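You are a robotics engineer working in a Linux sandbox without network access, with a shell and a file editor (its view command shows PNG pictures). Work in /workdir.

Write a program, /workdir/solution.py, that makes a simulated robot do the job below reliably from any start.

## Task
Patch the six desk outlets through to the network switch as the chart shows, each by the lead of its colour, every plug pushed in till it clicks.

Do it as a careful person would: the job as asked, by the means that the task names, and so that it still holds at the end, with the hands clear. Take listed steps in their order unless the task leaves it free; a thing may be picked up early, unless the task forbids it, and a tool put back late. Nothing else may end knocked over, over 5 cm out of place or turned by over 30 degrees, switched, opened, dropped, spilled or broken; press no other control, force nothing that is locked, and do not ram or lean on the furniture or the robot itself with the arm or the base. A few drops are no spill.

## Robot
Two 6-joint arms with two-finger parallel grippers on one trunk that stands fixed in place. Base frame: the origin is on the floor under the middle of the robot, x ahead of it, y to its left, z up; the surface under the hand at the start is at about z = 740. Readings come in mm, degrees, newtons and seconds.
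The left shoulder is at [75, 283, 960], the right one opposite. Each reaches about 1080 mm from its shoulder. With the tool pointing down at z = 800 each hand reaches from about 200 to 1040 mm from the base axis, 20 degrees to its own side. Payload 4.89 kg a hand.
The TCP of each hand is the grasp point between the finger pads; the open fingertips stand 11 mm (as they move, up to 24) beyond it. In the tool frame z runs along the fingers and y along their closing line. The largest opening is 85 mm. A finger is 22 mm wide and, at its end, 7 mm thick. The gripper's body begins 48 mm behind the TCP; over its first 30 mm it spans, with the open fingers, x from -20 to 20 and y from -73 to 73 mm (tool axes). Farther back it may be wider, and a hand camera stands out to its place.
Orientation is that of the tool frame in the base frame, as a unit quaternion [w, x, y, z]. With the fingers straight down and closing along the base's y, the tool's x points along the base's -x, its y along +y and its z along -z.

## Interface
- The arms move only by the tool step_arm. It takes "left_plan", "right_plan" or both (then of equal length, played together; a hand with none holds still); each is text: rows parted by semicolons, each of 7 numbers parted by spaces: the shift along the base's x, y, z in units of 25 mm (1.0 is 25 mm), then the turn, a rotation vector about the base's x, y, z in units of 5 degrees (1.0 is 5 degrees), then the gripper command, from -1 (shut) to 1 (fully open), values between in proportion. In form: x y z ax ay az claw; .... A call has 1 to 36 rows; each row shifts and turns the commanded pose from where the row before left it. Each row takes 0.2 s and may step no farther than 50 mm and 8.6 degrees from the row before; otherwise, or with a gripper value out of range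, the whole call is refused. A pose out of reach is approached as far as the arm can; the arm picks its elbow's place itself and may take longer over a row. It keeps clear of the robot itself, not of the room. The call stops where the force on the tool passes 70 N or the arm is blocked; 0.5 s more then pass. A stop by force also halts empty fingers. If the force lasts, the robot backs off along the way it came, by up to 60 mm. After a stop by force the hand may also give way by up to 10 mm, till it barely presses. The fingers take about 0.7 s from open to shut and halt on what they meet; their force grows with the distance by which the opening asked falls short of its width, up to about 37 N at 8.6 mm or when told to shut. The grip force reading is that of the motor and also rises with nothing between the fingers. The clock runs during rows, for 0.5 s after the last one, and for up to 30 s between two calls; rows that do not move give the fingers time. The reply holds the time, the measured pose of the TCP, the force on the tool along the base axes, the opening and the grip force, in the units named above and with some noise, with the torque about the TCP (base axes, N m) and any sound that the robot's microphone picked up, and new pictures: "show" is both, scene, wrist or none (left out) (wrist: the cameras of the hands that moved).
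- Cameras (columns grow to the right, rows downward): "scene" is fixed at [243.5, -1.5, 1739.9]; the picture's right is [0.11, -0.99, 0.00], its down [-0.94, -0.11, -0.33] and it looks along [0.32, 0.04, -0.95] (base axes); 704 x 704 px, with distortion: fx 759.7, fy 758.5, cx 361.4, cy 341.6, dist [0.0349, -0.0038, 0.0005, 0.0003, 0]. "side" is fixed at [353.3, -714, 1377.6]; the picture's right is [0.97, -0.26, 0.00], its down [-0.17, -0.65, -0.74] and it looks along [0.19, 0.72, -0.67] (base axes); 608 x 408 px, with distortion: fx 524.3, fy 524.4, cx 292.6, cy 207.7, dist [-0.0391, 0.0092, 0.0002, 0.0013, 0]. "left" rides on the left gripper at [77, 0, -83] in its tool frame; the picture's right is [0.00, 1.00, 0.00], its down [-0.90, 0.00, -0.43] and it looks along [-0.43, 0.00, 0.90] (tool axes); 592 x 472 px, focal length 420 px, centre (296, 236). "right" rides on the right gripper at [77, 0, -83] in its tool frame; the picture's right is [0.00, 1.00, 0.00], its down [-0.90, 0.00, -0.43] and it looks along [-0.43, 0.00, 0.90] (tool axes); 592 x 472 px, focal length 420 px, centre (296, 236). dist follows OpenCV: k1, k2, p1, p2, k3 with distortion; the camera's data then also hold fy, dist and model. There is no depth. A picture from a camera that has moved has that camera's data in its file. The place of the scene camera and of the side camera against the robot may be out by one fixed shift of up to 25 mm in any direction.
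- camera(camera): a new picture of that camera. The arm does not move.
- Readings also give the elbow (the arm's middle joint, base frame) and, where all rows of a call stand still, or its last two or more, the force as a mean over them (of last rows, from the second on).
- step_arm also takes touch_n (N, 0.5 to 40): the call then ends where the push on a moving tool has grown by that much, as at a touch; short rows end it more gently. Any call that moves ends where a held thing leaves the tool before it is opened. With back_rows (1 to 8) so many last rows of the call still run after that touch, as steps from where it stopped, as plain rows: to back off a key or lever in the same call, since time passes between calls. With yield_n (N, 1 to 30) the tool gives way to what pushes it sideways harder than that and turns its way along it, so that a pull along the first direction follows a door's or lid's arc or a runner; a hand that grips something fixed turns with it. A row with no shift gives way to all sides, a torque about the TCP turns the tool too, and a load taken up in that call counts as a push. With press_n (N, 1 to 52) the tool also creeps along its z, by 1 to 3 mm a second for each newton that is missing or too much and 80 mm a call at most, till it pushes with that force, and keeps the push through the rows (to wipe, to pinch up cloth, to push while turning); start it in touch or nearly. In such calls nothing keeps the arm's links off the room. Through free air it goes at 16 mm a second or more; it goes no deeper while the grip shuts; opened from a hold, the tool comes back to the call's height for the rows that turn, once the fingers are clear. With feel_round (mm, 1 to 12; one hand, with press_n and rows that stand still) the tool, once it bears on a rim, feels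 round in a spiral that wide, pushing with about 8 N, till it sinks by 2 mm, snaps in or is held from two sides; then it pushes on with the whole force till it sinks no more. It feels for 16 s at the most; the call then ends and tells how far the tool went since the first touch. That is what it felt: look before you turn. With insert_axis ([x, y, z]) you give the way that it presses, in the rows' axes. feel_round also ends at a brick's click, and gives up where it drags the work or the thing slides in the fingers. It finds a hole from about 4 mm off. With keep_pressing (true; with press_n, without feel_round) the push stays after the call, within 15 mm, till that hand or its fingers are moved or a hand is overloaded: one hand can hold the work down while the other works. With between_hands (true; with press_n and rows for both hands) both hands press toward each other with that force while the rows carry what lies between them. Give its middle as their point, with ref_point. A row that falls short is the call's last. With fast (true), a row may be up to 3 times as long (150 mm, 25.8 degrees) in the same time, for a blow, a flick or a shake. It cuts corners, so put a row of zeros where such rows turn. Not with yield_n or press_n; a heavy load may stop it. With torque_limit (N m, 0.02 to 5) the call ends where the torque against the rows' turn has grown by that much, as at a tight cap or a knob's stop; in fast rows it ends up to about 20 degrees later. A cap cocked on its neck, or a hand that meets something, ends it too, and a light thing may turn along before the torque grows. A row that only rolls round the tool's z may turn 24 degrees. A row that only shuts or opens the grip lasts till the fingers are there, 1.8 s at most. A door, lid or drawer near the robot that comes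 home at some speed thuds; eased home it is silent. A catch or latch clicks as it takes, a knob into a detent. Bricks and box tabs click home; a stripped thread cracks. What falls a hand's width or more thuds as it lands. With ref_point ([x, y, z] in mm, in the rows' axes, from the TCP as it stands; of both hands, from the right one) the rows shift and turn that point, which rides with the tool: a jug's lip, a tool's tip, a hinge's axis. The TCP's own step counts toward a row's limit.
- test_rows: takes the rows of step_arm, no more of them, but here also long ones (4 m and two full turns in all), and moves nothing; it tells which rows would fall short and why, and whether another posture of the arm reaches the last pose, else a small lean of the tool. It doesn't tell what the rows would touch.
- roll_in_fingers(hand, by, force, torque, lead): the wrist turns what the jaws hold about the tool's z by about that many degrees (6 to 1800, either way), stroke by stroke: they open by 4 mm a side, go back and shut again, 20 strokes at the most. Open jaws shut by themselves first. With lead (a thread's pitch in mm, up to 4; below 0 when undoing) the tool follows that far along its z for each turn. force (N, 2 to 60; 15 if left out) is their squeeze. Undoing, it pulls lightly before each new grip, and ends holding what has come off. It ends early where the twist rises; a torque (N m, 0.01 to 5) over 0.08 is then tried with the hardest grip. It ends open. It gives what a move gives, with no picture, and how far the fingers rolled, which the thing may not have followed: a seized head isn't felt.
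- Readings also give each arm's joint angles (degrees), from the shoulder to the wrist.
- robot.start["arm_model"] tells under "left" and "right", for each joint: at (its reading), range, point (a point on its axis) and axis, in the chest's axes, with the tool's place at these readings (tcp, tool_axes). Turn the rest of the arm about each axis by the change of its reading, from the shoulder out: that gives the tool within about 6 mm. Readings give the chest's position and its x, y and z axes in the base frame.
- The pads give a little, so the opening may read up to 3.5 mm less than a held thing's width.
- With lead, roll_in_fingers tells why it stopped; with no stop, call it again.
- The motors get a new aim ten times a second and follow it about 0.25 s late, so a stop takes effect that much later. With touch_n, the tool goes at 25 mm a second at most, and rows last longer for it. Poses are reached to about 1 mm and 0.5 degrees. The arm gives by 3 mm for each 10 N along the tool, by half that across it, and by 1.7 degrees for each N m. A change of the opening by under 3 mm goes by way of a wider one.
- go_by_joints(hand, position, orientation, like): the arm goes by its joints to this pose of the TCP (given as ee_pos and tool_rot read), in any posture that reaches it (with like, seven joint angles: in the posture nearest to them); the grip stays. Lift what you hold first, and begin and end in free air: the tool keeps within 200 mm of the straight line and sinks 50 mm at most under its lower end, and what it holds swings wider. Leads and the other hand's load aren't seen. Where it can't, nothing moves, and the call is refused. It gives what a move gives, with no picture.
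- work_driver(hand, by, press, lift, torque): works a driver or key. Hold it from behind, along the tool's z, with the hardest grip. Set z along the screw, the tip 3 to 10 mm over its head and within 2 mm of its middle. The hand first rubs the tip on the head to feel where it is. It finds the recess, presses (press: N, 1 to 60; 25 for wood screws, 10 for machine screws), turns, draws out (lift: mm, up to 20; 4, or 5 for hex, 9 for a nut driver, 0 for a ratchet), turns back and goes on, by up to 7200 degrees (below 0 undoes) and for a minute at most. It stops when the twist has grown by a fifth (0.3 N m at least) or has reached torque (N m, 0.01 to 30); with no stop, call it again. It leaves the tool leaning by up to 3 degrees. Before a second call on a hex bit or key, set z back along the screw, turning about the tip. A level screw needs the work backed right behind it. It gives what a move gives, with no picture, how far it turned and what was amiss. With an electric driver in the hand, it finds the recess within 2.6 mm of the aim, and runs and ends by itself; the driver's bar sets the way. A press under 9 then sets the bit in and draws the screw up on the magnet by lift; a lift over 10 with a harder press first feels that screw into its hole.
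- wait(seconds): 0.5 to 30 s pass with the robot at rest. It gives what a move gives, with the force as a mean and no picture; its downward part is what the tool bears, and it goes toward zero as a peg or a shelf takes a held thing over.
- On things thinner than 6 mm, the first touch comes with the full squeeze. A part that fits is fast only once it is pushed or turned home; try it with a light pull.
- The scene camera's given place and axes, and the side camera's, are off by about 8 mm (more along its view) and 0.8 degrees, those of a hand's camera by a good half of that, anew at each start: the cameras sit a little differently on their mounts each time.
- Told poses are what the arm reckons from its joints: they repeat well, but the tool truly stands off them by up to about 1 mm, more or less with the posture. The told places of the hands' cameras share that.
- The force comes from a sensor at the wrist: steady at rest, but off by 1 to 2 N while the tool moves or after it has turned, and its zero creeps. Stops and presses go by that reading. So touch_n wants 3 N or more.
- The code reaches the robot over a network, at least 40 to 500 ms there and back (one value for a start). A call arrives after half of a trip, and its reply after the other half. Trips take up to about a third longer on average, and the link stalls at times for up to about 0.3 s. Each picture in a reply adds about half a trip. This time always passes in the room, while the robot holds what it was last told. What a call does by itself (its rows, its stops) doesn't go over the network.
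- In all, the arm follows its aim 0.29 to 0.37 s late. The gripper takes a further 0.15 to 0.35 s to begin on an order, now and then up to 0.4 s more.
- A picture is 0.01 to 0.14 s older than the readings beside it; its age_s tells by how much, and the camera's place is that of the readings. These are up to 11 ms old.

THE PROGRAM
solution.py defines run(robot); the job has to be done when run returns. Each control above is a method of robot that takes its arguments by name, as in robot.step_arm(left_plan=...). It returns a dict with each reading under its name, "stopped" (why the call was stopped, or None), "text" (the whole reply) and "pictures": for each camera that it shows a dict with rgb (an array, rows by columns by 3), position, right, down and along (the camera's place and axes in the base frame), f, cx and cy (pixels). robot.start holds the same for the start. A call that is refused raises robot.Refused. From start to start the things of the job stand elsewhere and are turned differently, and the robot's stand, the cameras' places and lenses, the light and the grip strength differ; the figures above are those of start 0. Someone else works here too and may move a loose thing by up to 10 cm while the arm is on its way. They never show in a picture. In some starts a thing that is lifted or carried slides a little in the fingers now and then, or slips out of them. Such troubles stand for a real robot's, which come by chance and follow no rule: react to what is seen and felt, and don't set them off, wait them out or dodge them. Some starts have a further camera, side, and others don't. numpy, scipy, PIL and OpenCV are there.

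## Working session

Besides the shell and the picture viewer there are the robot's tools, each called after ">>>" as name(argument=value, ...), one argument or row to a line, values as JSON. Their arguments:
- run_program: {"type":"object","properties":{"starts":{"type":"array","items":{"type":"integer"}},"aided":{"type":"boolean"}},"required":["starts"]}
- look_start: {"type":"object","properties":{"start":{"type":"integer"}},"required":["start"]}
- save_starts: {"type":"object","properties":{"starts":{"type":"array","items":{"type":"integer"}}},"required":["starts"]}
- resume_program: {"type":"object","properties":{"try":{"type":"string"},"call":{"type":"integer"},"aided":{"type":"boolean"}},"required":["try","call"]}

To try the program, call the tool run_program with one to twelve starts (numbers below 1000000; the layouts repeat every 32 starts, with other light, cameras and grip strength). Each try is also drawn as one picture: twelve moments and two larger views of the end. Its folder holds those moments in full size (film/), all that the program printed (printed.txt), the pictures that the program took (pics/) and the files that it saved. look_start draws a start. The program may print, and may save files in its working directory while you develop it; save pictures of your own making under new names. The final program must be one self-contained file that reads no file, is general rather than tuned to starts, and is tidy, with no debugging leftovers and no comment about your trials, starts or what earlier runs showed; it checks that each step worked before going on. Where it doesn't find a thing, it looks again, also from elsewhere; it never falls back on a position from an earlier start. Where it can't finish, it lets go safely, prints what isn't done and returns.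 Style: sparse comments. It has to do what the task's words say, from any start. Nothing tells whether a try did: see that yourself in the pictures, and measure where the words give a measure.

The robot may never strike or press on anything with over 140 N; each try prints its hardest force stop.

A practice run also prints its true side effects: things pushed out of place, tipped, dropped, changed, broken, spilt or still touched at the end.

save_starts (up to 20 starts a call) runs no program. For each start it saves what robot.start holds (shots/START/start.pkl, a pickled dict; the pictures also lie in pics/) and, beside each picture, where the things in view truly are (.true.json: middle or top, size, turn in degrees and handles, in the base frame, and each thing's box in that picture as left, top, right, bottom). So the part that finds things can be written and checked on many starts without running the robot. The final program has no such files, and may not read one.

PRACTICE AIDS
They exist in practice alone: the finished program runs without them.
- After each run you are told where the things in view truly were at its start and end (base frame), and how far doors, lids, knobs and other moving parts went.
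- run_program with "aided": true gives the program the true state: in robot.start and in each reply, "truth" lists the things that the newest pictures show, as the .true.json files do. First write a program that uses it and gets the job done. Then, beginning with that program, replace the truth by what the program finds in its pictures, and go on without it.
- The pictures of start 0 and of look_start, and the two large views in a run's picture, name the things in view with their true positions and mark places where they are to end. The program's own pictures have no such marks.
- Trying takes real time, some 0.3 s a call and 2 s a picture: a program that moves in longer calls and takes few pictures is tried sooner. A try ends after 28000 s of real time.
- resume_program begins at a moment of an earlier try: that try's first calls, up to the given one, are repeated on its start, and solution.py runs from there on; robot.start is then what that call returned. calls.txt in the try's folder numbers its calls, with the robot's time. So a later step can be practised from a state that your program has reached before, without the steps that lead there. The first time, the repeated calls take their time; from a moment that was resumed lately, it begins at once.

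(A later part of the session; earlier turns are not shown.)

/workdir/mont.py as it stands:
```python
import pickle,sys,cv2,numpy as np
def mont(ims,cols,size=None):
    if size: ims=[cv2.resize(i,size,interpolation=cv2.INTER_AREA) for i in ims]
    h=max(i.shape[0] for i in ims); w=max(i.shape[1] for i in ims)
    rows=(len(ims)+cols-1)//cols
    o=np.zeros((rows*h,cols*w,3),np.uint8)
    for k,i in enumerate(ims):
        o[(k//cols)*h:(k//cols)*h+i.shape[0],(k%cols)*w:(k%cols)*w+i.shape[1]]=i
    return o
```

View /workdir/tmp/m0.png

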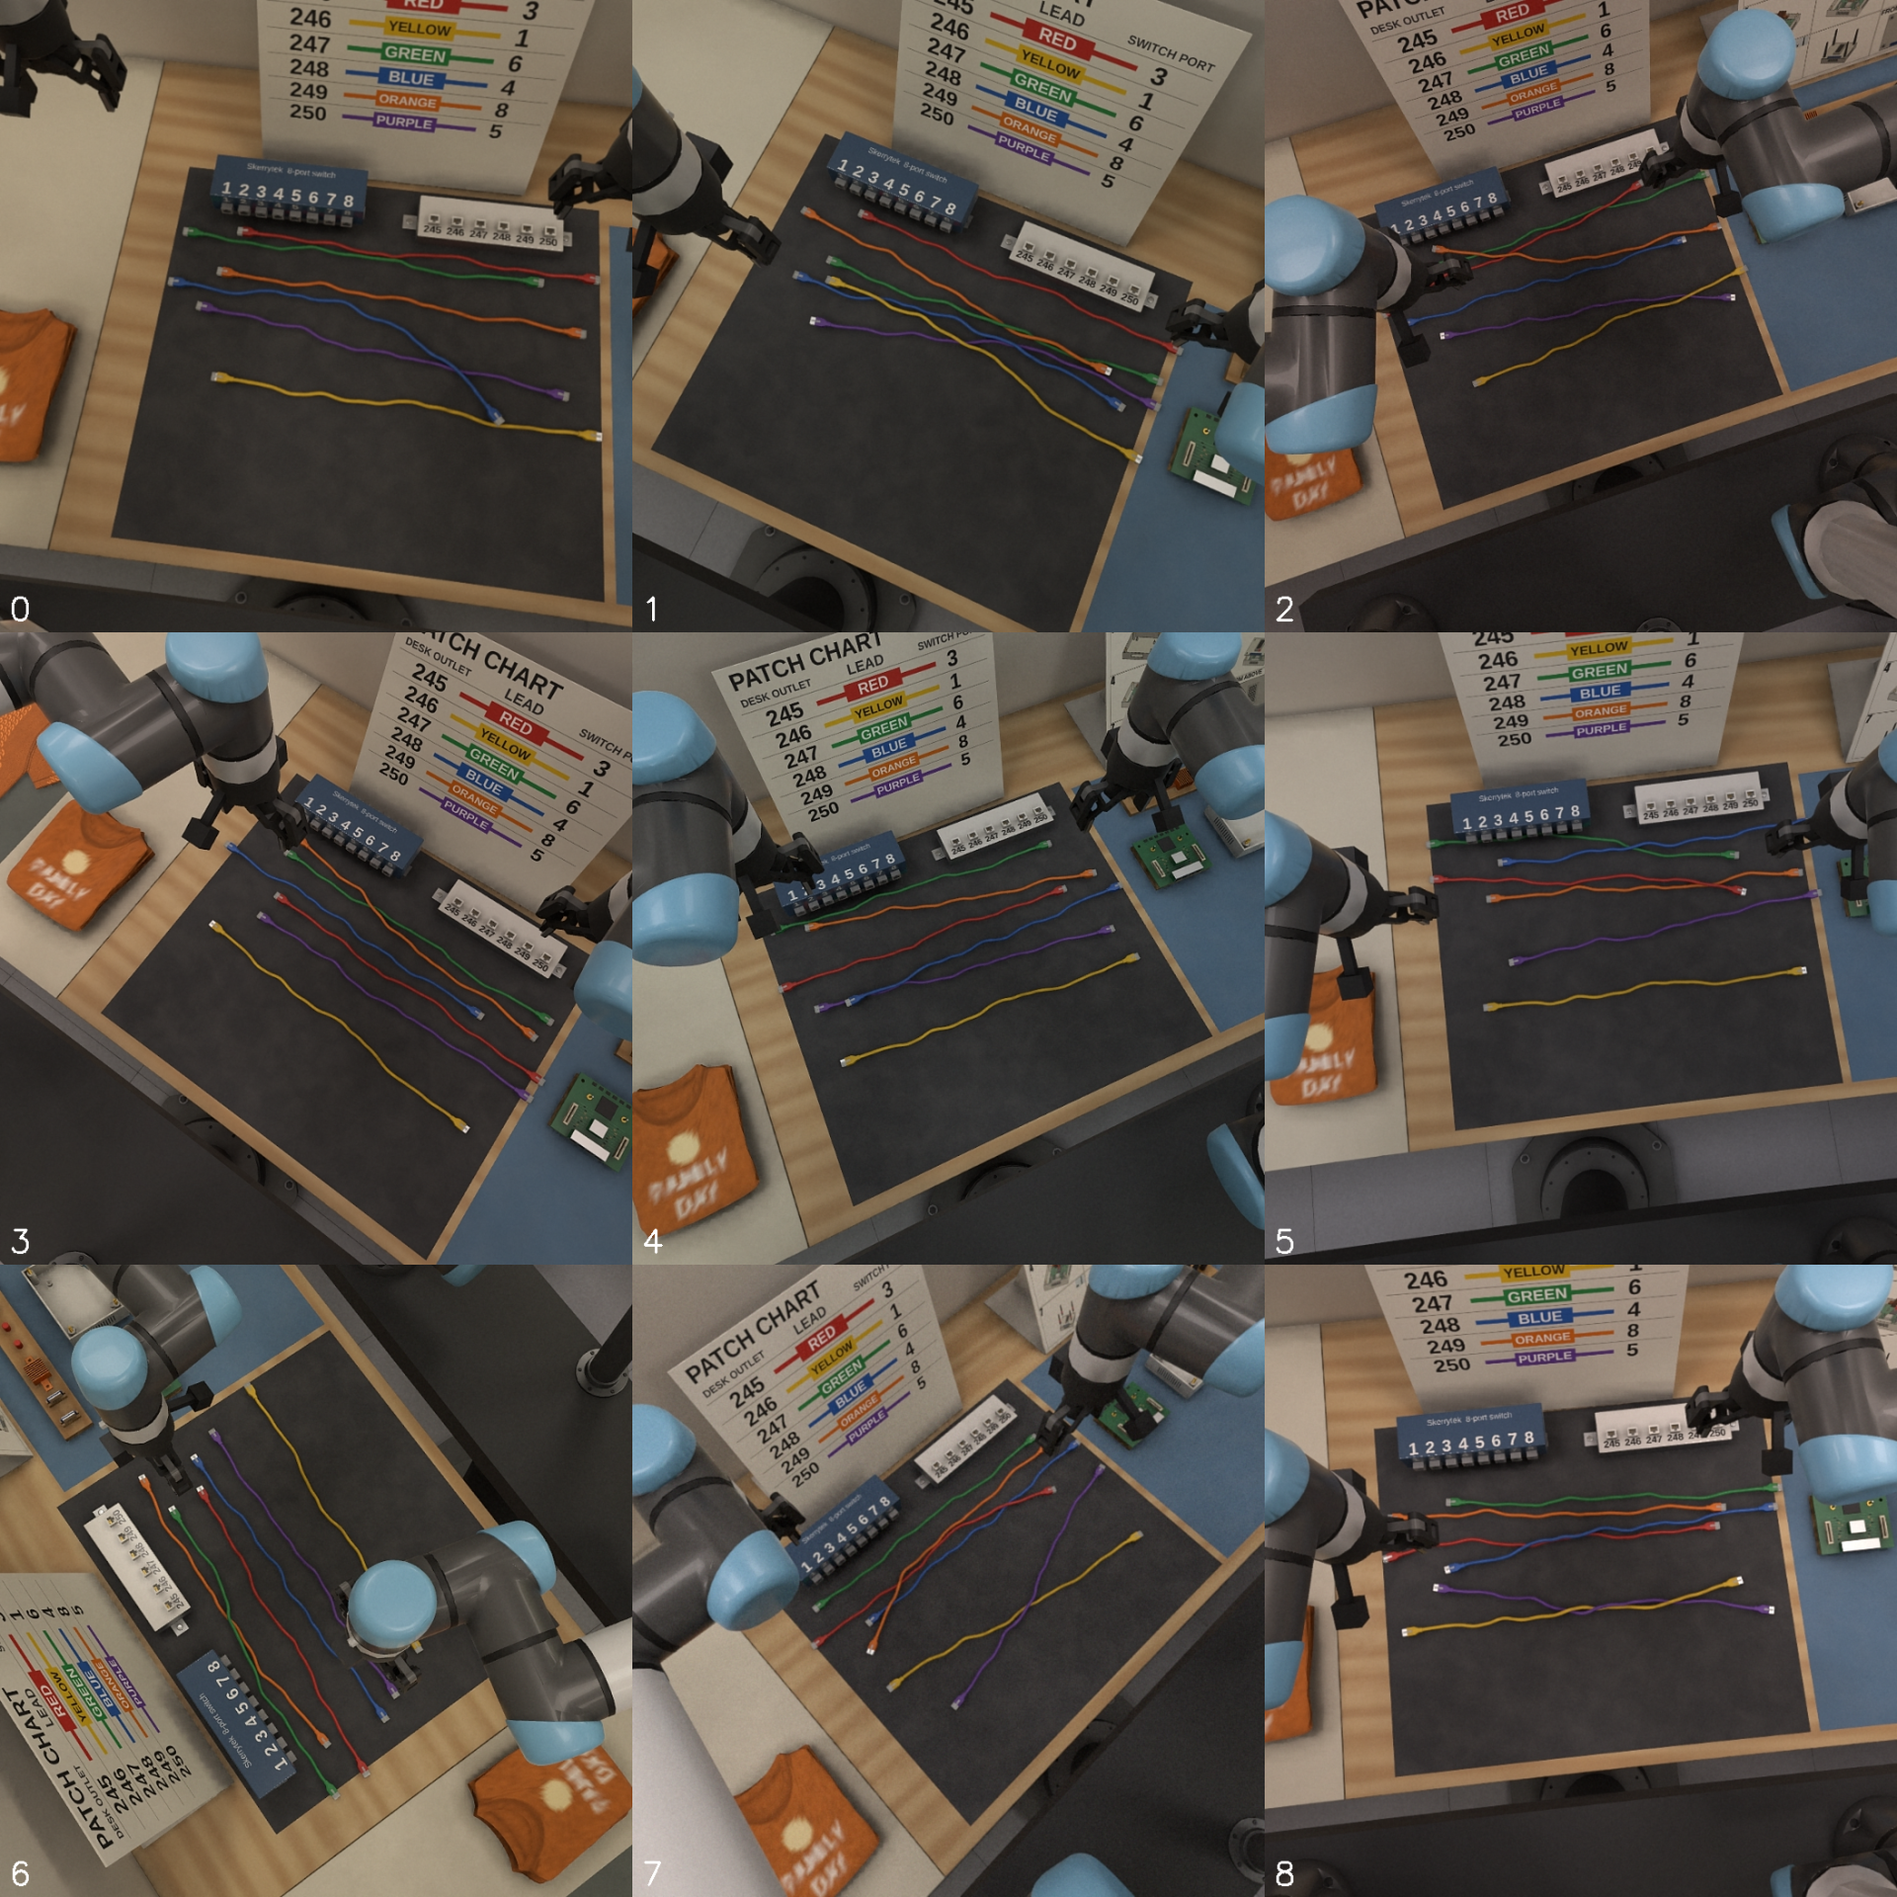

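View /workdir/tmp/m1.png

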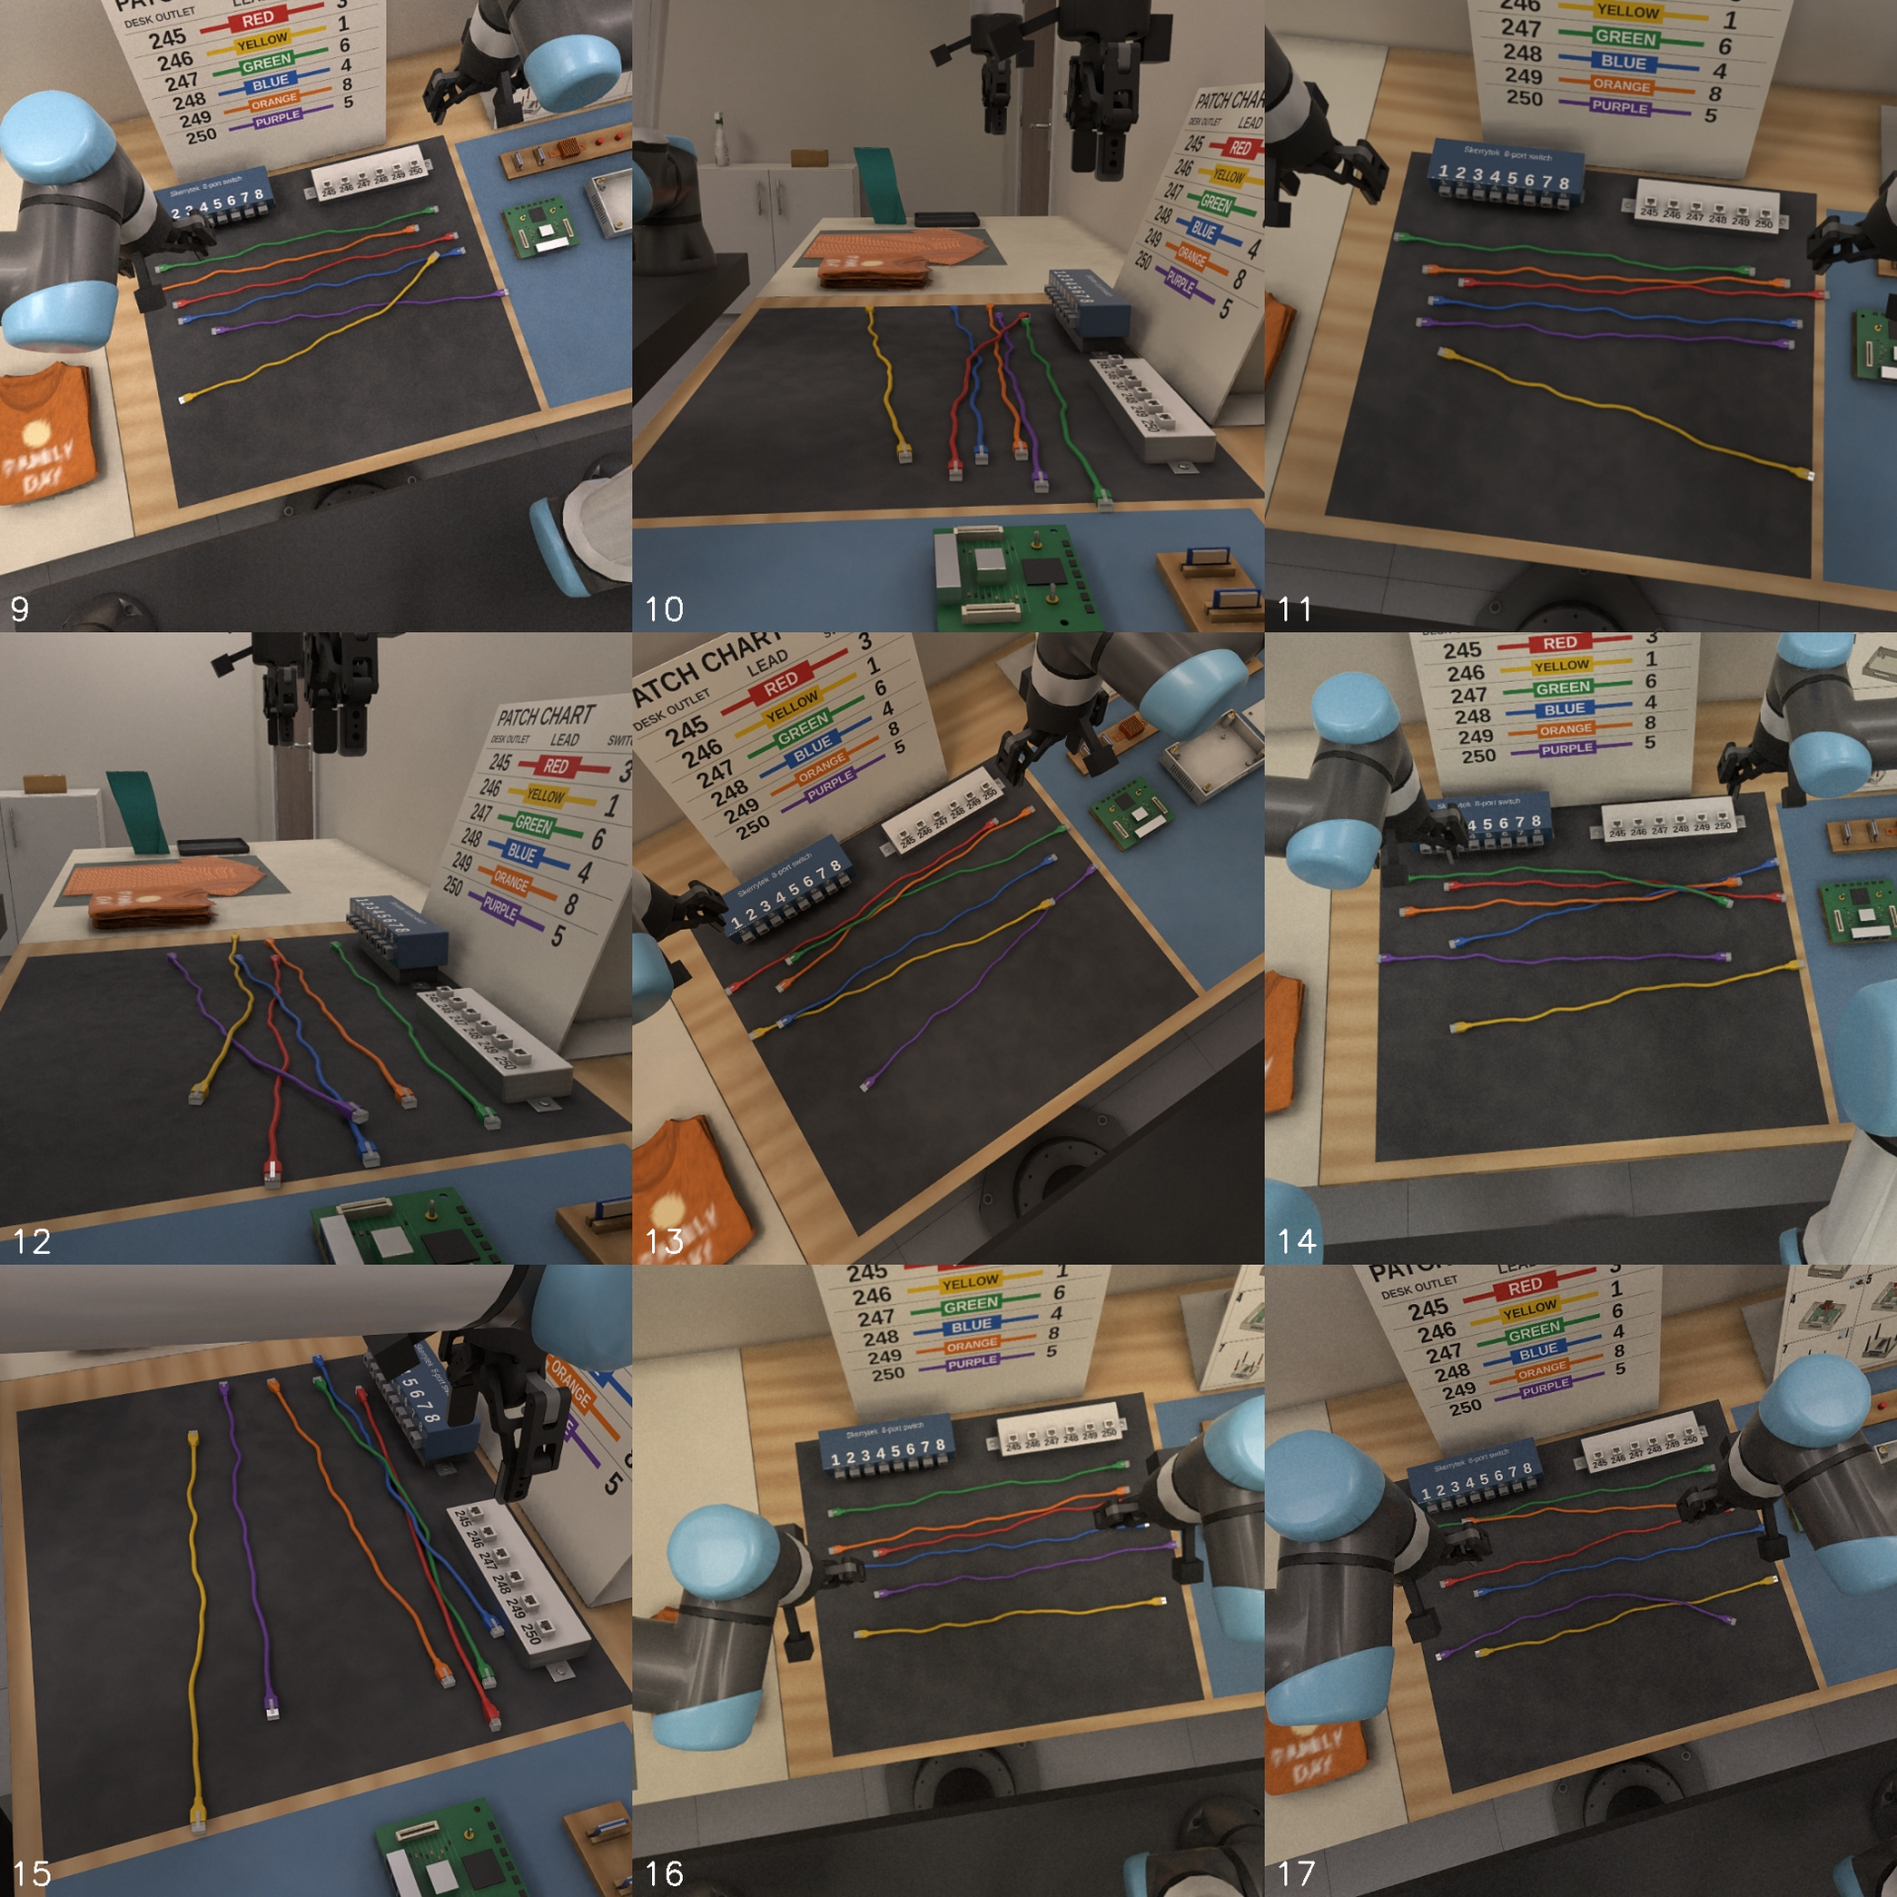

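```bash
cd /workdir; python3 -c "
from mont import *
ims=[]
for s in range(18,34):
    d=pickle.load(open(f'shots/{s}/start.pkl','rb'))
    im=d['pictures']['scene']['rgb'][:,:,::-1].copy()
    cv2.putText(im,str(s),(10,690),0,1.2,(255,255,255),2)
    ims.append(im)
    print(s,list(d['pictures']),d['left_ee_pos'],d['right_ee_pos'],d['left_tool_rot'],d['pictures']['scene']['position'],d['left_joint angles'],d['right_joint angles'])
cv2.imwrite(f'tmp/m2.png',mont(ims,4,(480,480)))
"
```

```text
18 ['scene', 'right', 'left', 'side'] [532.1, 282.5, 1046.5] [603.2, -231.6, 1056.8] [0.0, 0.0, 1.0, 0.0] [ 395.2  -89.  1770.2] [0.4, -0.9, 0.0, 105.1, 104.2, 90.0, 0.5] [5.7, 10.2, 0.0, 91.5, 101.7, 90.0, 5.7]
19 ['scene', 'right', 'left', 'side'] [647.4, 406.0, 1069.9] [537.5, -158.4, 1055.2] [0.0, 0.0, 1.0, 0.0] [ 643.3  -57.8 1758.7] [-11.8, 11.6, 0.0, 87.8, 99.4, 90.0, -11.8] [14.5, 6.1, 0.0, 96.5, 102.6, 90.0, 14.5]
20 ['scene', 'right', 'left', 'side'] [512.0, 228.0, 1079.2] [527.9, -189.0, 1094.2] [0.0, 0.0, 1.0, 0.0] [ 415.4   62.2 1730.9] [7.2, -1.9, 0.0, 101.3, 99.3, 90.0, 7.2] [11.4, 2.1, 0.0, 95.0, 97.1, 90.0, 11.4]
21 ['scene', 'right', 'left', 'side'] [626.3, 285.2, 1067.2] [712.2, -331.7, 996.3] [0.0, -0.001, 1.0, 0.0] [ 377.4  -18.1 1737.2] [0.1, 10.9, 0.0, 89.0, 100.0, 90.0, 0.1] [-4.1, 23.4, 0.0, 83.2, 106.5, 90.0, -4.1]
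22 ['scene', 'right', 'left', 'side'] [528.9, 186.1, 1077.4] [647.3, -412.3, 1048.4] [0.0, 0.0, 1.0, 0.0] [ 417.2  -10.  1761.5] [11.7, 2.7, 0.0, 96.9, 99.6, 90.0, 11.6] [-12.4, 12.1, 0.0, 90.4, 102.5, 90.0, -12.4]
23 ['scene', 'right', 'left', 'side'] [525.6, 195.7, 1012.0] [614.5, -291.7, 1039.9] [0.0, 0.0, 1.0, 0.0] [ 292.8 -160.2 1719.6] [10.7, 3.9, 0.0, 105.4, 109.4, 90.0, 10.7] [-0.6, 9.9, 0.0, 94.4, 104.3, 90.0, -0.6]
24 ['scene', 'right', 'left', 'side'] [538.7, 154.5, 1007.4] [540.1, -298.5, 1047.9] [0.0, 0.0, 1.0, 0.0] [ 283.5 -107.2 1747.3] [14.8, 8.3, 0.0, 101.3, 109.6, 90.0, 14.8] [-1.5, -0.5, 0.0, 104.5, 104.1, 90.0, -1.5]
25 ['scene', 'right', 'left', 'side'] [670.9, 363.1, 1015.9] [538.1, -156.6, 1064.8] [-0.001, 0.0, 1.0, 0.0] [ 321.   376.1 2064.4] [-7.3, 16.8, 0.0, 89.3, 106.0, 90.0, -7.4] [14.6, 6.0, 0.0, 95.1, 101.1, 90.0, 14.6]
26 ['scene', 'right', 'left', 'side'] [624.5, 127.3, 1018.3] [647.0, -433.7, 1005.1] [0.0, 0.0, 1.0, 0.0] [ 170.4 -214.5 2041.3] [15.2, 19.6, 0.0, 85.1, 104.7, 90.0, 15.2] [-14.5, 13.7, 0.0, 95.0, 108.7, 90.0, -14.6]
27 ['scene', 'right', 'left', 'side'] [635.9, 220.2, 1070.8] [554.7, -288.2, 1006.3] [0.0, 0.0, 1.0, 0.0] [ 204.1  -30.3 1694.1] [6.4, 14.6, 0.0, 84.0, 98.6, 90.0, 6.4] [-0.3, 3.6, 0.0, 106.7, 110.2, 90.0, -0.3]
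28 ['scene', 'right', 'left', 'side'] [524.7, 197.8, 1078.6] [610.0, -344.5, 1053.3] [0.0, 0.0, 1.0, 0.0] [ 207.9  -28.4 1749.2] [10.5, 1.5, 0.0, 98.0, 99.4, 90.0, 10.5] [-6.2, 7.6, 0.0, 95.0, 102.6, 90.0, -6.2]
29 ['scene', 'right', 'left', 'side'] [566.7, 341.0, 1062.3] [655.8, -189.1, 1059.8] [0.0, 0.0, 1.0, 0.0] [ 297.6   60.2 1695.7] [-6.3, 1.5, 0.0, 100.3, 101.9, 90.0, -6.3] [9.1, 18.9, 0.0, 79.9, 98.8, 90.0, 9.1]
30 ['scene', 'right', 'left', 'side'] [549.3, 282.3, 1031.5] [509.6, -233.5, 1056.8] [0.0, 0.0, 1.0, 0.0] [ 428.5   37.8 1749.9] [0.4, 2.0, 0.0, 104.5, 106.5, 90.0, 0.4] [6.6, -1.9, 0.0, 104.6, 102.7, 90.0, 6.6]
31 ['scene', 'right', 'left', 'side'] [537.9, 157.3, 1052.1] [642.8, -304.9, 1082.8] [0.001, -0.003, 1.0, 0.0] [ 243.6  -81.2 1714.6] [14.6, 6.3, 0.0, 96.8, 103.1, 90.0, 14.9] [-1.9, 12.2, 0.0, 85.3, 97.5, 90.1, -1.9]
32 ['scene', 'right', 'left', 'side'] [520.4, 208.0, 1090.5] [641.8, -327.5, 1030.4] [0.0, 0.0, 1.0, 0.0] [ 258.3 -225.  1699.2] [9.4, 0.1, 0.0, 97.6, 97.7, 90.0, 9.4] [-4.1, 13.0, 0.0, 92.0, 104.9, 90.0, -4.1]
33 ['scene', 'right', 'left', 'side'] [606.7, 197.6, 996.6] [633.1, -339.0, 986.9] [0.0, 0.0, 1.0, -0.001] [ 702.7 -894.5 1039.4] [9.0, 14.5, 0.0, 95.3, 109.8, 89.9, 9.0] [-5.4, 13.4, 0.0, 98.2, 111.7, 90.0, -5.4]
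```

View /workdir/tmp/m2.png

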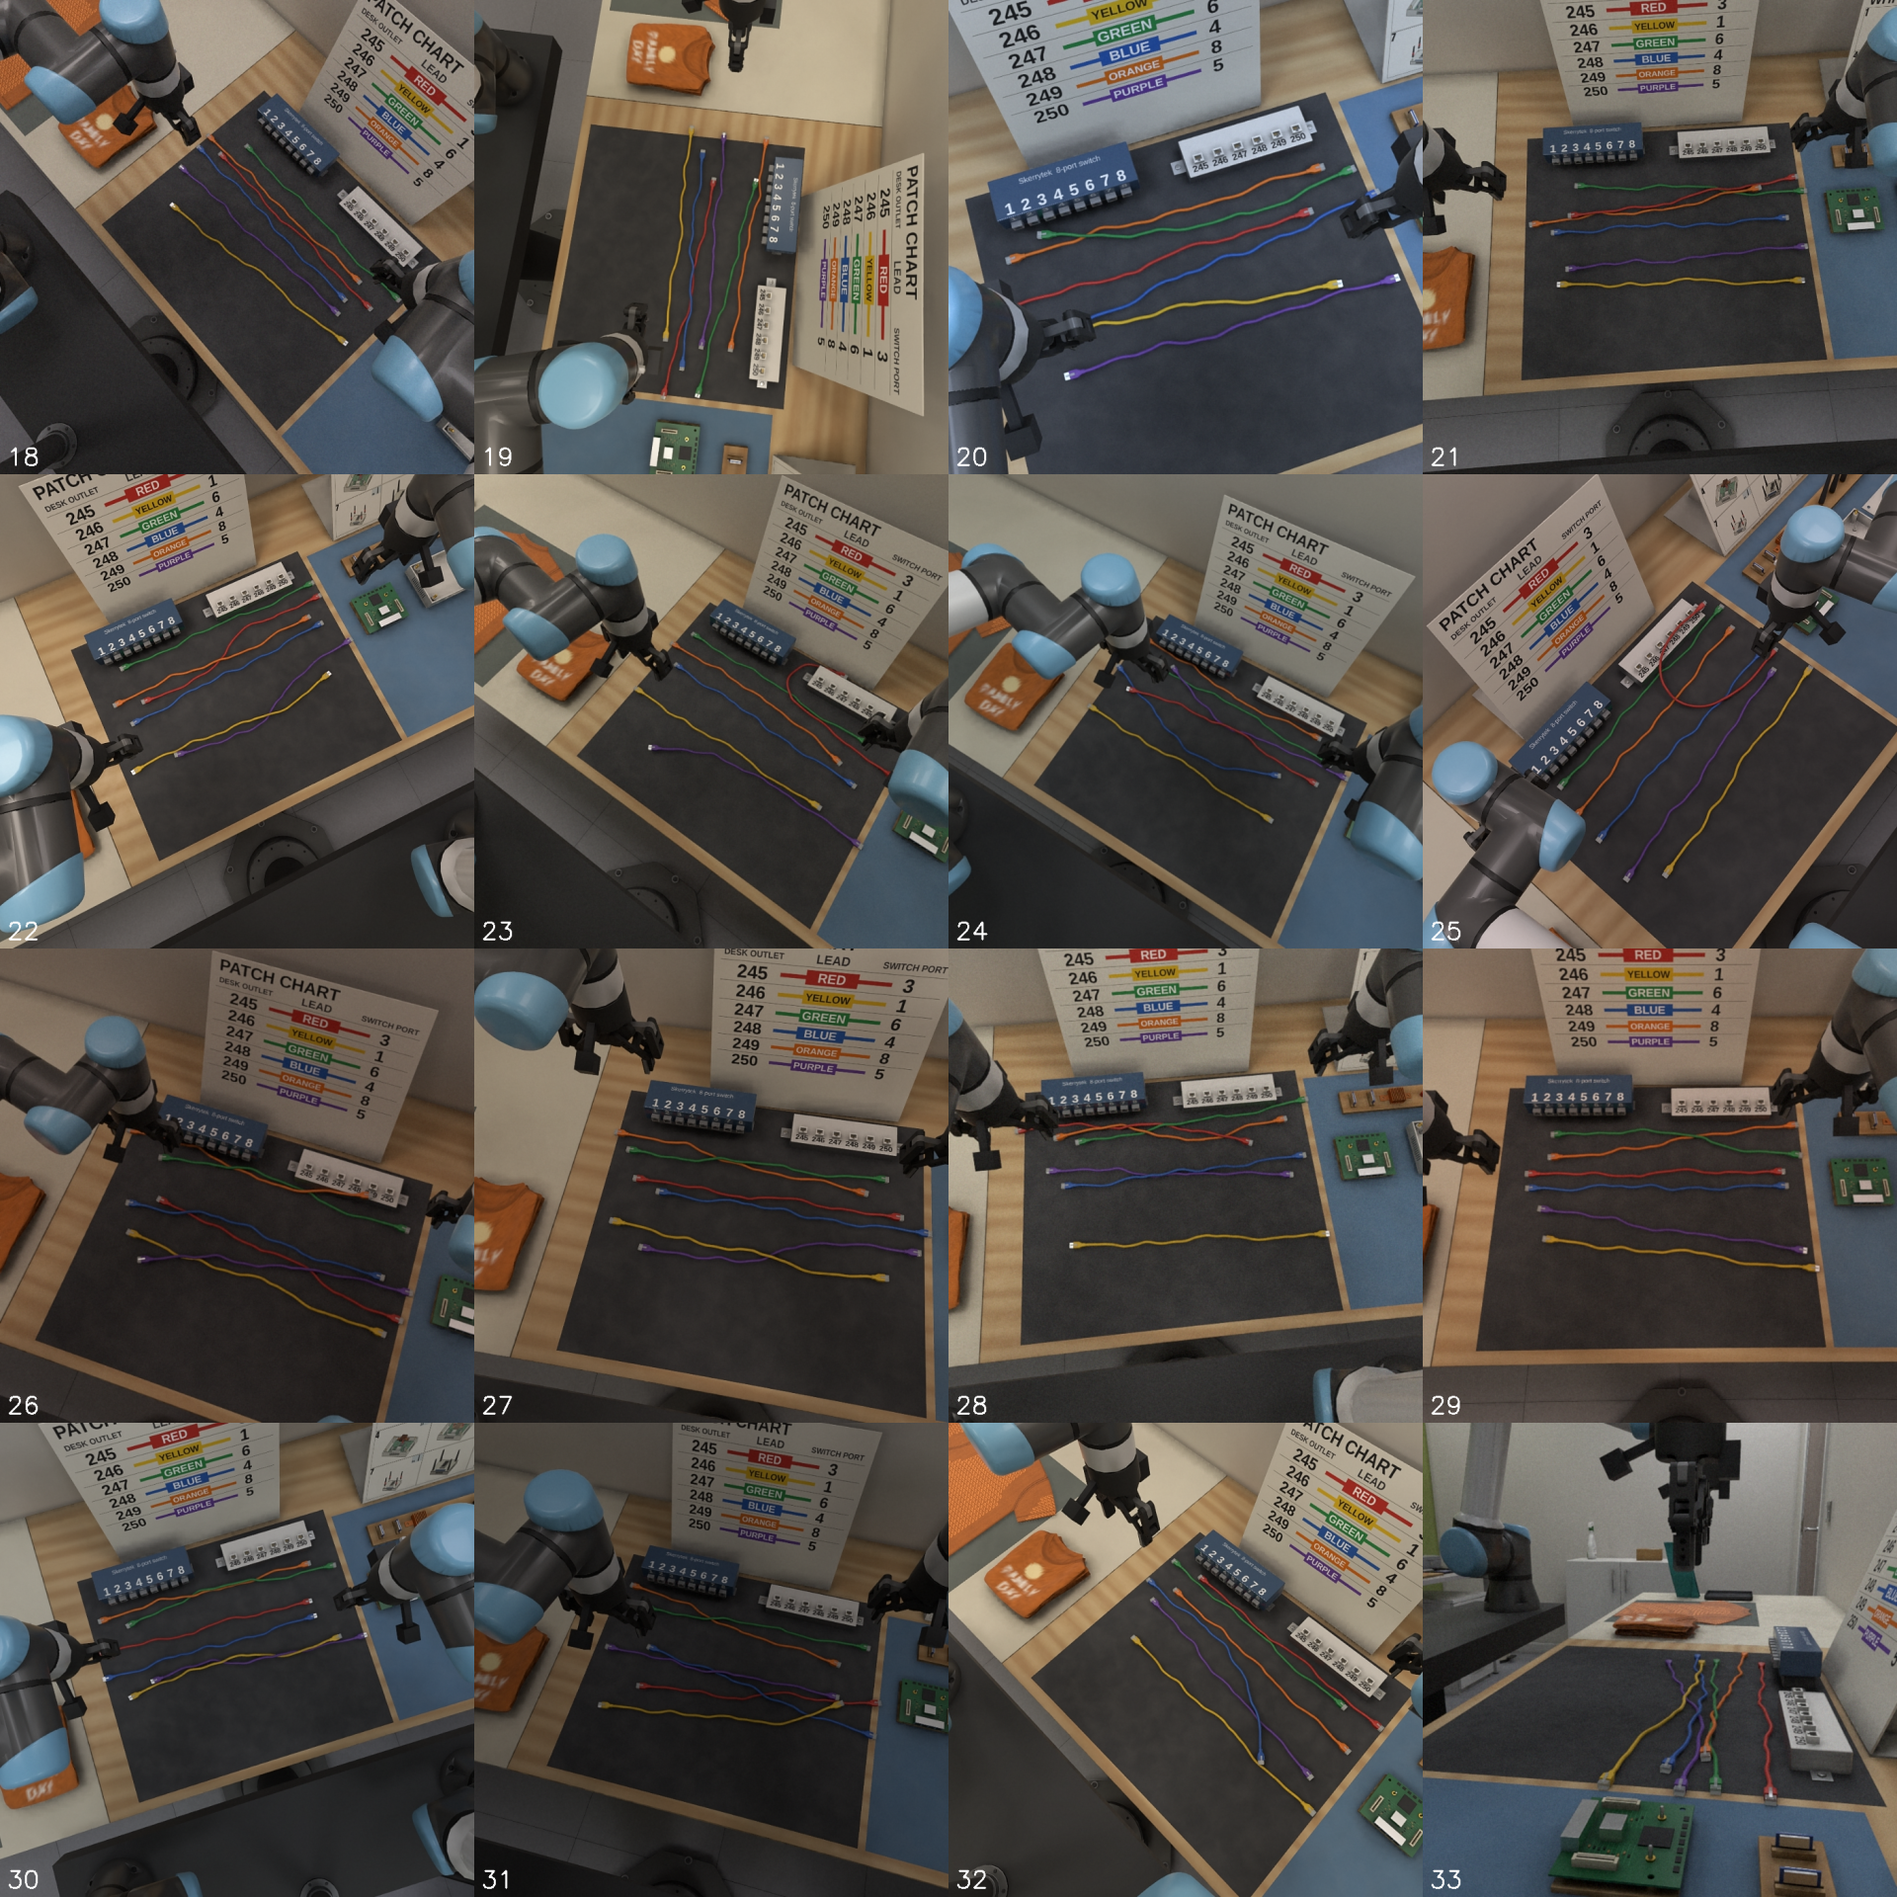

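```bash
cd /workdir; python3 -c "
import json,glob
names=set()
for s in range(0,40):
    seen={}
    for f in glob.glob(f'shots/{s}/pics/*.true.json'):
        for t in json.load(open(f))['things']:
            names.add(t['name'])
            if t['name']=='patch plug': seen[tuple(t['centre'])]=t
    L=sorted(seen.values(),key=lambda t:(t['centre'][1]<0,t['centre'][0]))
    print(s,' '.join('(%d,%d,%d|%d,%d)'%(*t['centre'],t['yaw'],t['tilt']) for t in L))
print(names)
"
```

```text
0 (458,187,745|178,90) (596,278,745|179,90) (621,208,745|176,90) (681,272,745|178,90) (693,187,745|178,90) (439,-342,745|-2,90) (450,-207,750|-47,89) (588,-321,745|-4,90) (662,-258,745|-2,90) (677,-343,745|-2,90)
1 (603,165,745|-176,90) (616,114,746|-176,86) (647,128,745|-179,90) (705,204,745|173,90) (740,117,745|179,90) (552,-409,745|-6,90) (615,-361,745|-10,90) (657,-323,747|0,85) (673,-401,745|2,90) (731,-413,745|-1,90)
2 (425,166,745|-175,90) (572,259,745|179,90) (605,291,745|-162,90) (658,173,745|-179,90) (688,165,746|153,86) (468,-362,746|6,87) (559,-271,745|-1,90) (563,-343,745|-5,90) (667,-357,745|1,90) (687,-231,746|16,86)
3 (459,180,745|176,90) (570,117,745|179,90) (599,254,745|179,90) (650,153,745|-180,90) (685,156,745|170,90) (422,-349,745|-4,90) (557,-413,745|-1,90) (594,-276,745|-1,90) (615,-368,745|-6,90) (653,-377,745|0,90)
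4 (435,180,745|177,90) (529,137,751|-179,90) (600,237,745|177,90) (691,158,745|169,90) (711,218,745|176,90) (403,-350,745|-3,90) (540,-394,745|0,90) (576,-292,745|-3,90) (586,-361,745|-11,90) (676,-310,745|-4,90)
5 (523,117,745|180,90) (711,93,745|178,90) (758,189,745|173,90) (775,66,745|178,90) (823,189,745|-180,90) (520,-413,745|0,90) (674,-333,746|-21,86) (693,-436,745|-4,90) (739,-330,745|-9,90) (782,-464,745|0,90)
6 (440,186,745|176,90) (553,244,745|-180,90) (628,296,745|175,90) (654,222,745|-175,90) (688,295,745|-177,90) (407,-343,745|-4,90) (558,-286,745|0,90) (582,-232,745|-5,90) (641,-230,745|-3,90) (652,-307,745|-6,90)
7 (480,239,745|175,90) (559,223,746|-154,84) (596,189,745|179,91) (631,289,745|175,90) (683,243,745|177,90) (373,-280,745|-12,90) (554,-230,746|-25,86) (589,-340,745|-3,90) (626,-293,745|-1,90) (658,-286,745|-3,90)
8 (449,258,745|-177,90) (545,182,745|-170,89) (574,282,745|-169,90) (639,269,745|177,90) (655,172,745|174,90) (473,-270,746|10,87) (570,-246,745|0,90) (591,-345,745|2,90) (601,-260,745|-4,90) (624,-357,745|-2,90)
9 (405,248,745|-172,90) (548,223,745|-180,90) (581,227,745|-180,90) (619,295,745|180,90) (659,247,745|178,90) (545,-256,752|33,91) (548,-307,745|0,91) (581,-303,745|0,90) (615,-235,745|0,90) (644,-283,745|-2,90)
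10 (414,312,745|-173,90) (557,306,745|-176,90) (620,314,745|174,90) (667,219,745|177,90) (668,251,746|152,86) (478,-215,745|7,90) (526,-252,745|-2,90) (553,-222,745|-3,90) (593,-215,745|-1,90) (650,-311,745|-2,90)
11 (516,224,745|168,90) (596,254,745|-177,90) (631,214,745|-175,90) (645,273,745|-176,90) (693,328,745|-179,90) (408,-295,745|-12,90) (624,-275,745|3,90) (675,-314,745|5,90) (686,-255,745|4,90) (700,-202,745|1,90)
12 (531,235,745|-172,90) (539,355,745|172,90) (581,219,745|173,90) (589,313,745|-176,90) (685,264,745|180,90) (444,-161,746|-23,88) (488,-302,745|-11,90) (565,-294,745|0,91) (624,-215,745|4,90) (681,-266,745|-1,90)
13 (615,285,751|-180,94) (623,334,745|172,91) (671,259,745|-174,90) (703,224,746|-179,88) (713,332,745|-178,90) (546,-190,750|-8,94) (612,-245,745|-1,90) (650,-301,745|-6,90) (713,-268,745|0,90) (729,-198,745|3,90)
14 (465,173,745|-174,90) (607,172,745|-168,90) (668,251,745|-179,90) (709,179,745|180,90) (728,259,745|-175,90) (524,-354,745|6,90) (643,-345,745|-9,90) (643,-258,747|-23,79) (676,-277,747|8,83) (706,-346,746|17,91)
15 (447,266,745|170,90) (580,352,745|-175,90) (645,337,745|-173,90) (658,394,745|-177,90) (692,294,747|53,90) (358,-257,745|-10,90) (625,-176,745|5,90) (651,-236,747|-97,90) (666,-189,745|-3,90) (699,-132,745|8,89)
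16 (478,121,745|178,90) (598,125,745|-180,90) (619,68,745|-176,90) (636,146,745|-177,90) (704,139,745|-179,90) (457,-409,745|-2,90) (600,-405,745|0,90) (655,-461,745|4,90) (666,-383,745|3,90) (714,-391,745|1,90)
17 (491,194,745|179,90) (598,172,745|178,90) (631,227,745|-180,90) (732,162,750|172,93) (740,237,745|178,90) (481,-336,745|-1,90) (578,-358,745|-1,90) (631,-303,745|0,90) (642,-360,745|-10,90) (716,-293,745|-3,90)
18 (444,255,745|-171,90) (601,333,745|180,90) (631,277,745|-180,90) (642,339,745|-178,90) (698,246,745|180,90) (527,-269,745|9,90) (600,-197,745|0,90) (631,-253,745|0,90) (658,-190,745|2,90) (697,-284,745|0,90)
19 (544,359,745|-180,90) (581,296,745|0,93) (618,225,745|176,90) (726,234,745|172,90) (743,352,745|176,90) (547,-171,745|0,90) (561,-303,745|-7,90) (596,-233,745|-180,92) (643,-290,745|-10,90) (709,-177,745|-4,90)
20 (584,216,745|-174,90) (596,332,745|171,90) (643,339,745|-180,90) (720,292,745|179,90) (743,233,746|163,85) (516,-192,745|-9,90) (641,-311,745|6,90) (646,-191,745|1,90) (694,-288,745|5,90) (715,-238,745|-1,90)
21 (524,208,745|177,90) (648,223,745|-180,90) (672,274,745|-175,90) (686,183,750|-177,89) (761,167,745|175,90) (498,-321,745|-3,90) (648,-307,745|0,90) (712,-359,745|-3,90) (726,-252,746|10,86) (748,-343,745|9,90)
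22 (541,213,745|-174,90) (652,169,745|-177,90) (690,124,745|175,90) (714,191,745|-178,90) (795,139,745|-180,90) (552,-313,745|14,90) (684,-360,745|3,90) (714,-337,745|5,90) (755,-391,745|2,90) (796,-391,745|0,90)
23 (551,285,745|-180,90) (670,241,745|177,90) (718,292,745|-179,90) (777,261,745|179,90) (553,-245,745|0,90) (646,-288,745|-3,90) (678,-234,745|-14,90) (717,-358,747|-7,91) (760,-268,745|-2,90) (895,-135,748|5,94)
24 (466,290,745|178,90) (561,226,750|-166,92) (600,292,745|159,90) (660,221,745|-179,90) (715,270,745|175,90) (447,-240,745|-2,90) (550,-210,745|22,90) (582,-299,745|-1,90) (645,-309,745|-4,90) (694,-258,745|2,90)
25 (458,238,745|-175,90) (603,273,745|-176,90) (671,271,745|-177,90) (738,244,745|-179,90) (501,-290,745|5,90) (588,-275,747|-35,90) (609,-257,745|0,90) (697,-259,745|3,90) (750,-286,745|1,90) (775,-249,780|-168,86)
26 (534,153,745|176,90) (596,181,746|-173,87) (622,122,745|171,90) (719,156,745|-167,90) (758,247,745|-177,90) (503,-375,745|-3,90) (539,-400,745|-3,90) (611,-345,745|2,90) (727,-370,745|-1,90) (760,-277,777|10,101)
27 (481,252,745|177,90) (559,173,745|180,90) (581,227,745|-180,90) (645,257,745|179,90) (683,294,745|177,90) (452,-276,745|4,90) (556,-357,745|0,90) (581,-303,745|0,90) (624,-232,745|-7,90) (661,-272,745|2,90)
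28 (414,183,745|177,90) (551,200,745|178,90) (656,167,746|-174,90) (671,217,747|-171,85) (697,306,745|-174,90) (386,-346,745|-3,90) (571,-329,745|2,90) (618,-212,746|-22,86) (666,-301,745|8,90) (713,-360,745|6,90)
29 (536,277,745|173,90) (648,323,745|180,90) (681,327,745|-180,90) (720,281,745|-177,90) (776,279,745|-176,90) (473,-249,745|-7,90) (648,-207,745|0,90) (681,-203,745|0,90) (721,-244,745|-8,90) (792,-243,745|7,90)
30 (478,288,745|-169,90) (539,337,745|180,90) (603,336,745|177,90) (653,246,745|-169,90) (683,309,745|-178,90) (469,-237,746|4,86) (538,-193,745|0,90) (579,-193,745|-3,90) (650,-280,745|-6,90) (673,-220,745|-1,90)
31 (480,226,745|-171,90) (545,158,745|-170,90) (642,164,745|172,90) (746,205,745|-177,90) (800,259,745|173,90) (558,-359,745|-6,90) (607,-281,750|34,89) (634,-362,745|13,90) (711,-262,745|-9,90) (769,-324,745|0,90)
32 (458,188,745|178,90) (596,279,745|179,90) (621,208,745|176,90) (681,272,745|178,90) (692,188,745|178,90) (439,-342,745|-2,90) (450,-206,750|-47,89) (588,-321,745|-4,90) (663,-258,745|-2,90) (677,-342,745|-2,90)
33 (603,166,745|-176,90) (616,115,746|-176,86) (647,128,745|-179,90) (705,204,745|173,90) (739,117,745|179,90) (553,-409,745|-6,90) (615,-361,745|-10,90) (657,-323,747|0,85) (673,-401,745|2,90) (731,-413,745|-1,90)
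34 (425,166,745|-175,90) (572,259,745|179,90) (605,291,745|-162,90) (658,173,745|-179,90) (688,165,746|153,86) (468,-362,746|6,87) (559,-271,745|-1,90) (563,-343,745|-5,90) (667,-357,745|1,90) (687,-231,746|16,86)
35 (459,180,745|176,90) (570,117,745|179,90) (599,254,745|179,90) (650,153,745|-180,90) (685,156,745|170,90) (422,-349,745|-4,90) (557,-413,745|-1,90) (594,-276,745|-1,90) (615,-368,745|-6,90) (653,-377,745|0,90)
36 (435,179,745|177,90) (529,136,751|-179,90) (600,237,745|177,90) (691,158,745|168,90) (711,218,745|176,90) (403,-350,745|-3,90) (540,-394,745|0,90) (576,-292,745|-3,90) (585,-362,745|-12,90) (676,-311,745|-4,90)
37 (523,117,745|180,90) (711,93,745|178,90) (758,189,745|173,90) (775,66,745|178,90) (823,190,745|-180,90) (521,-413,745|0,90) (674,-333,746|-21,86) (693,-436,745|-4,90) (739,-330,745|-9,90) (782,-464,745|0,90)
38 (440,186,745|176,90) (553,244,745|-180,90) (628,296,745|175,90) (654,222,745|-175,90) (688,295,745|-177,90) (407,-343,745|-4,90) (558,-286,745|0,90) (582,-232,745|-5,90) (641,-230,745|-3,90) (652,-307,745|-6,90)
39 (480,239,745|175,90) (559,223,746|-154,84) (596,189,745|179,91) (631,289,745|175,90) (683,243,745|177,90) (373,-280,745|-12,90) (554,-230,746|-25,86) (589,-340,745|-3,90) (626,-293,745|-1,90) (658,-286,745|-3,90)
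{'patch plug', 'patch lead'}
```

>>> look_start(
  start=25,
)

```text
clock: 0.0
left_ee_pos: [670.9, 363.1, 1015.9]
left_tool_rot: [-0.001, 0.0, 1.0, 0.0]
left_wrist_force: [0.0, 0.0, 0.0]
left_wrist_torque: [0.0, 0.0, 0.0]
left_opening: 85.3
left_finger_force: 0.1
left_joint angles: [-7.3, 16.8, 0.0, 89.3, 106.0, 90.0, -7.4]
left_elbow: [183.1, 429.0, 1367.0]
right_ee_pos: [538.1, -156.6, 1064.8]
right_tool_rot: [0.0, 0.0, 1.0, 0.0]
right_wrist_force: [0.0, 0.0, 0.0]
right_wrist_torque: [0.0, 0.0, 0.0]
right_opening: 85.3
right_finger_force: 0.1
right_joint angles: [14.6, 6.0, 0.0, 95.1, 101.1, 90.0, 14.6]
right_elbow: [101.0, -402.2, 1383.0]
chest position: [-0.0, -0.1, 960.0]
chest axes: [[1.0, 0.0, 0.0], [0.0, 1.0, 0.0], [0.0, 0.0, 1.0]]
pictures: runs/003_start25/pics/000_scene.png, runs/003_start25/pics/000_right.png, runs/003_start25/pics/000_left.png, runs/003_start25/pics/000_side.png
```

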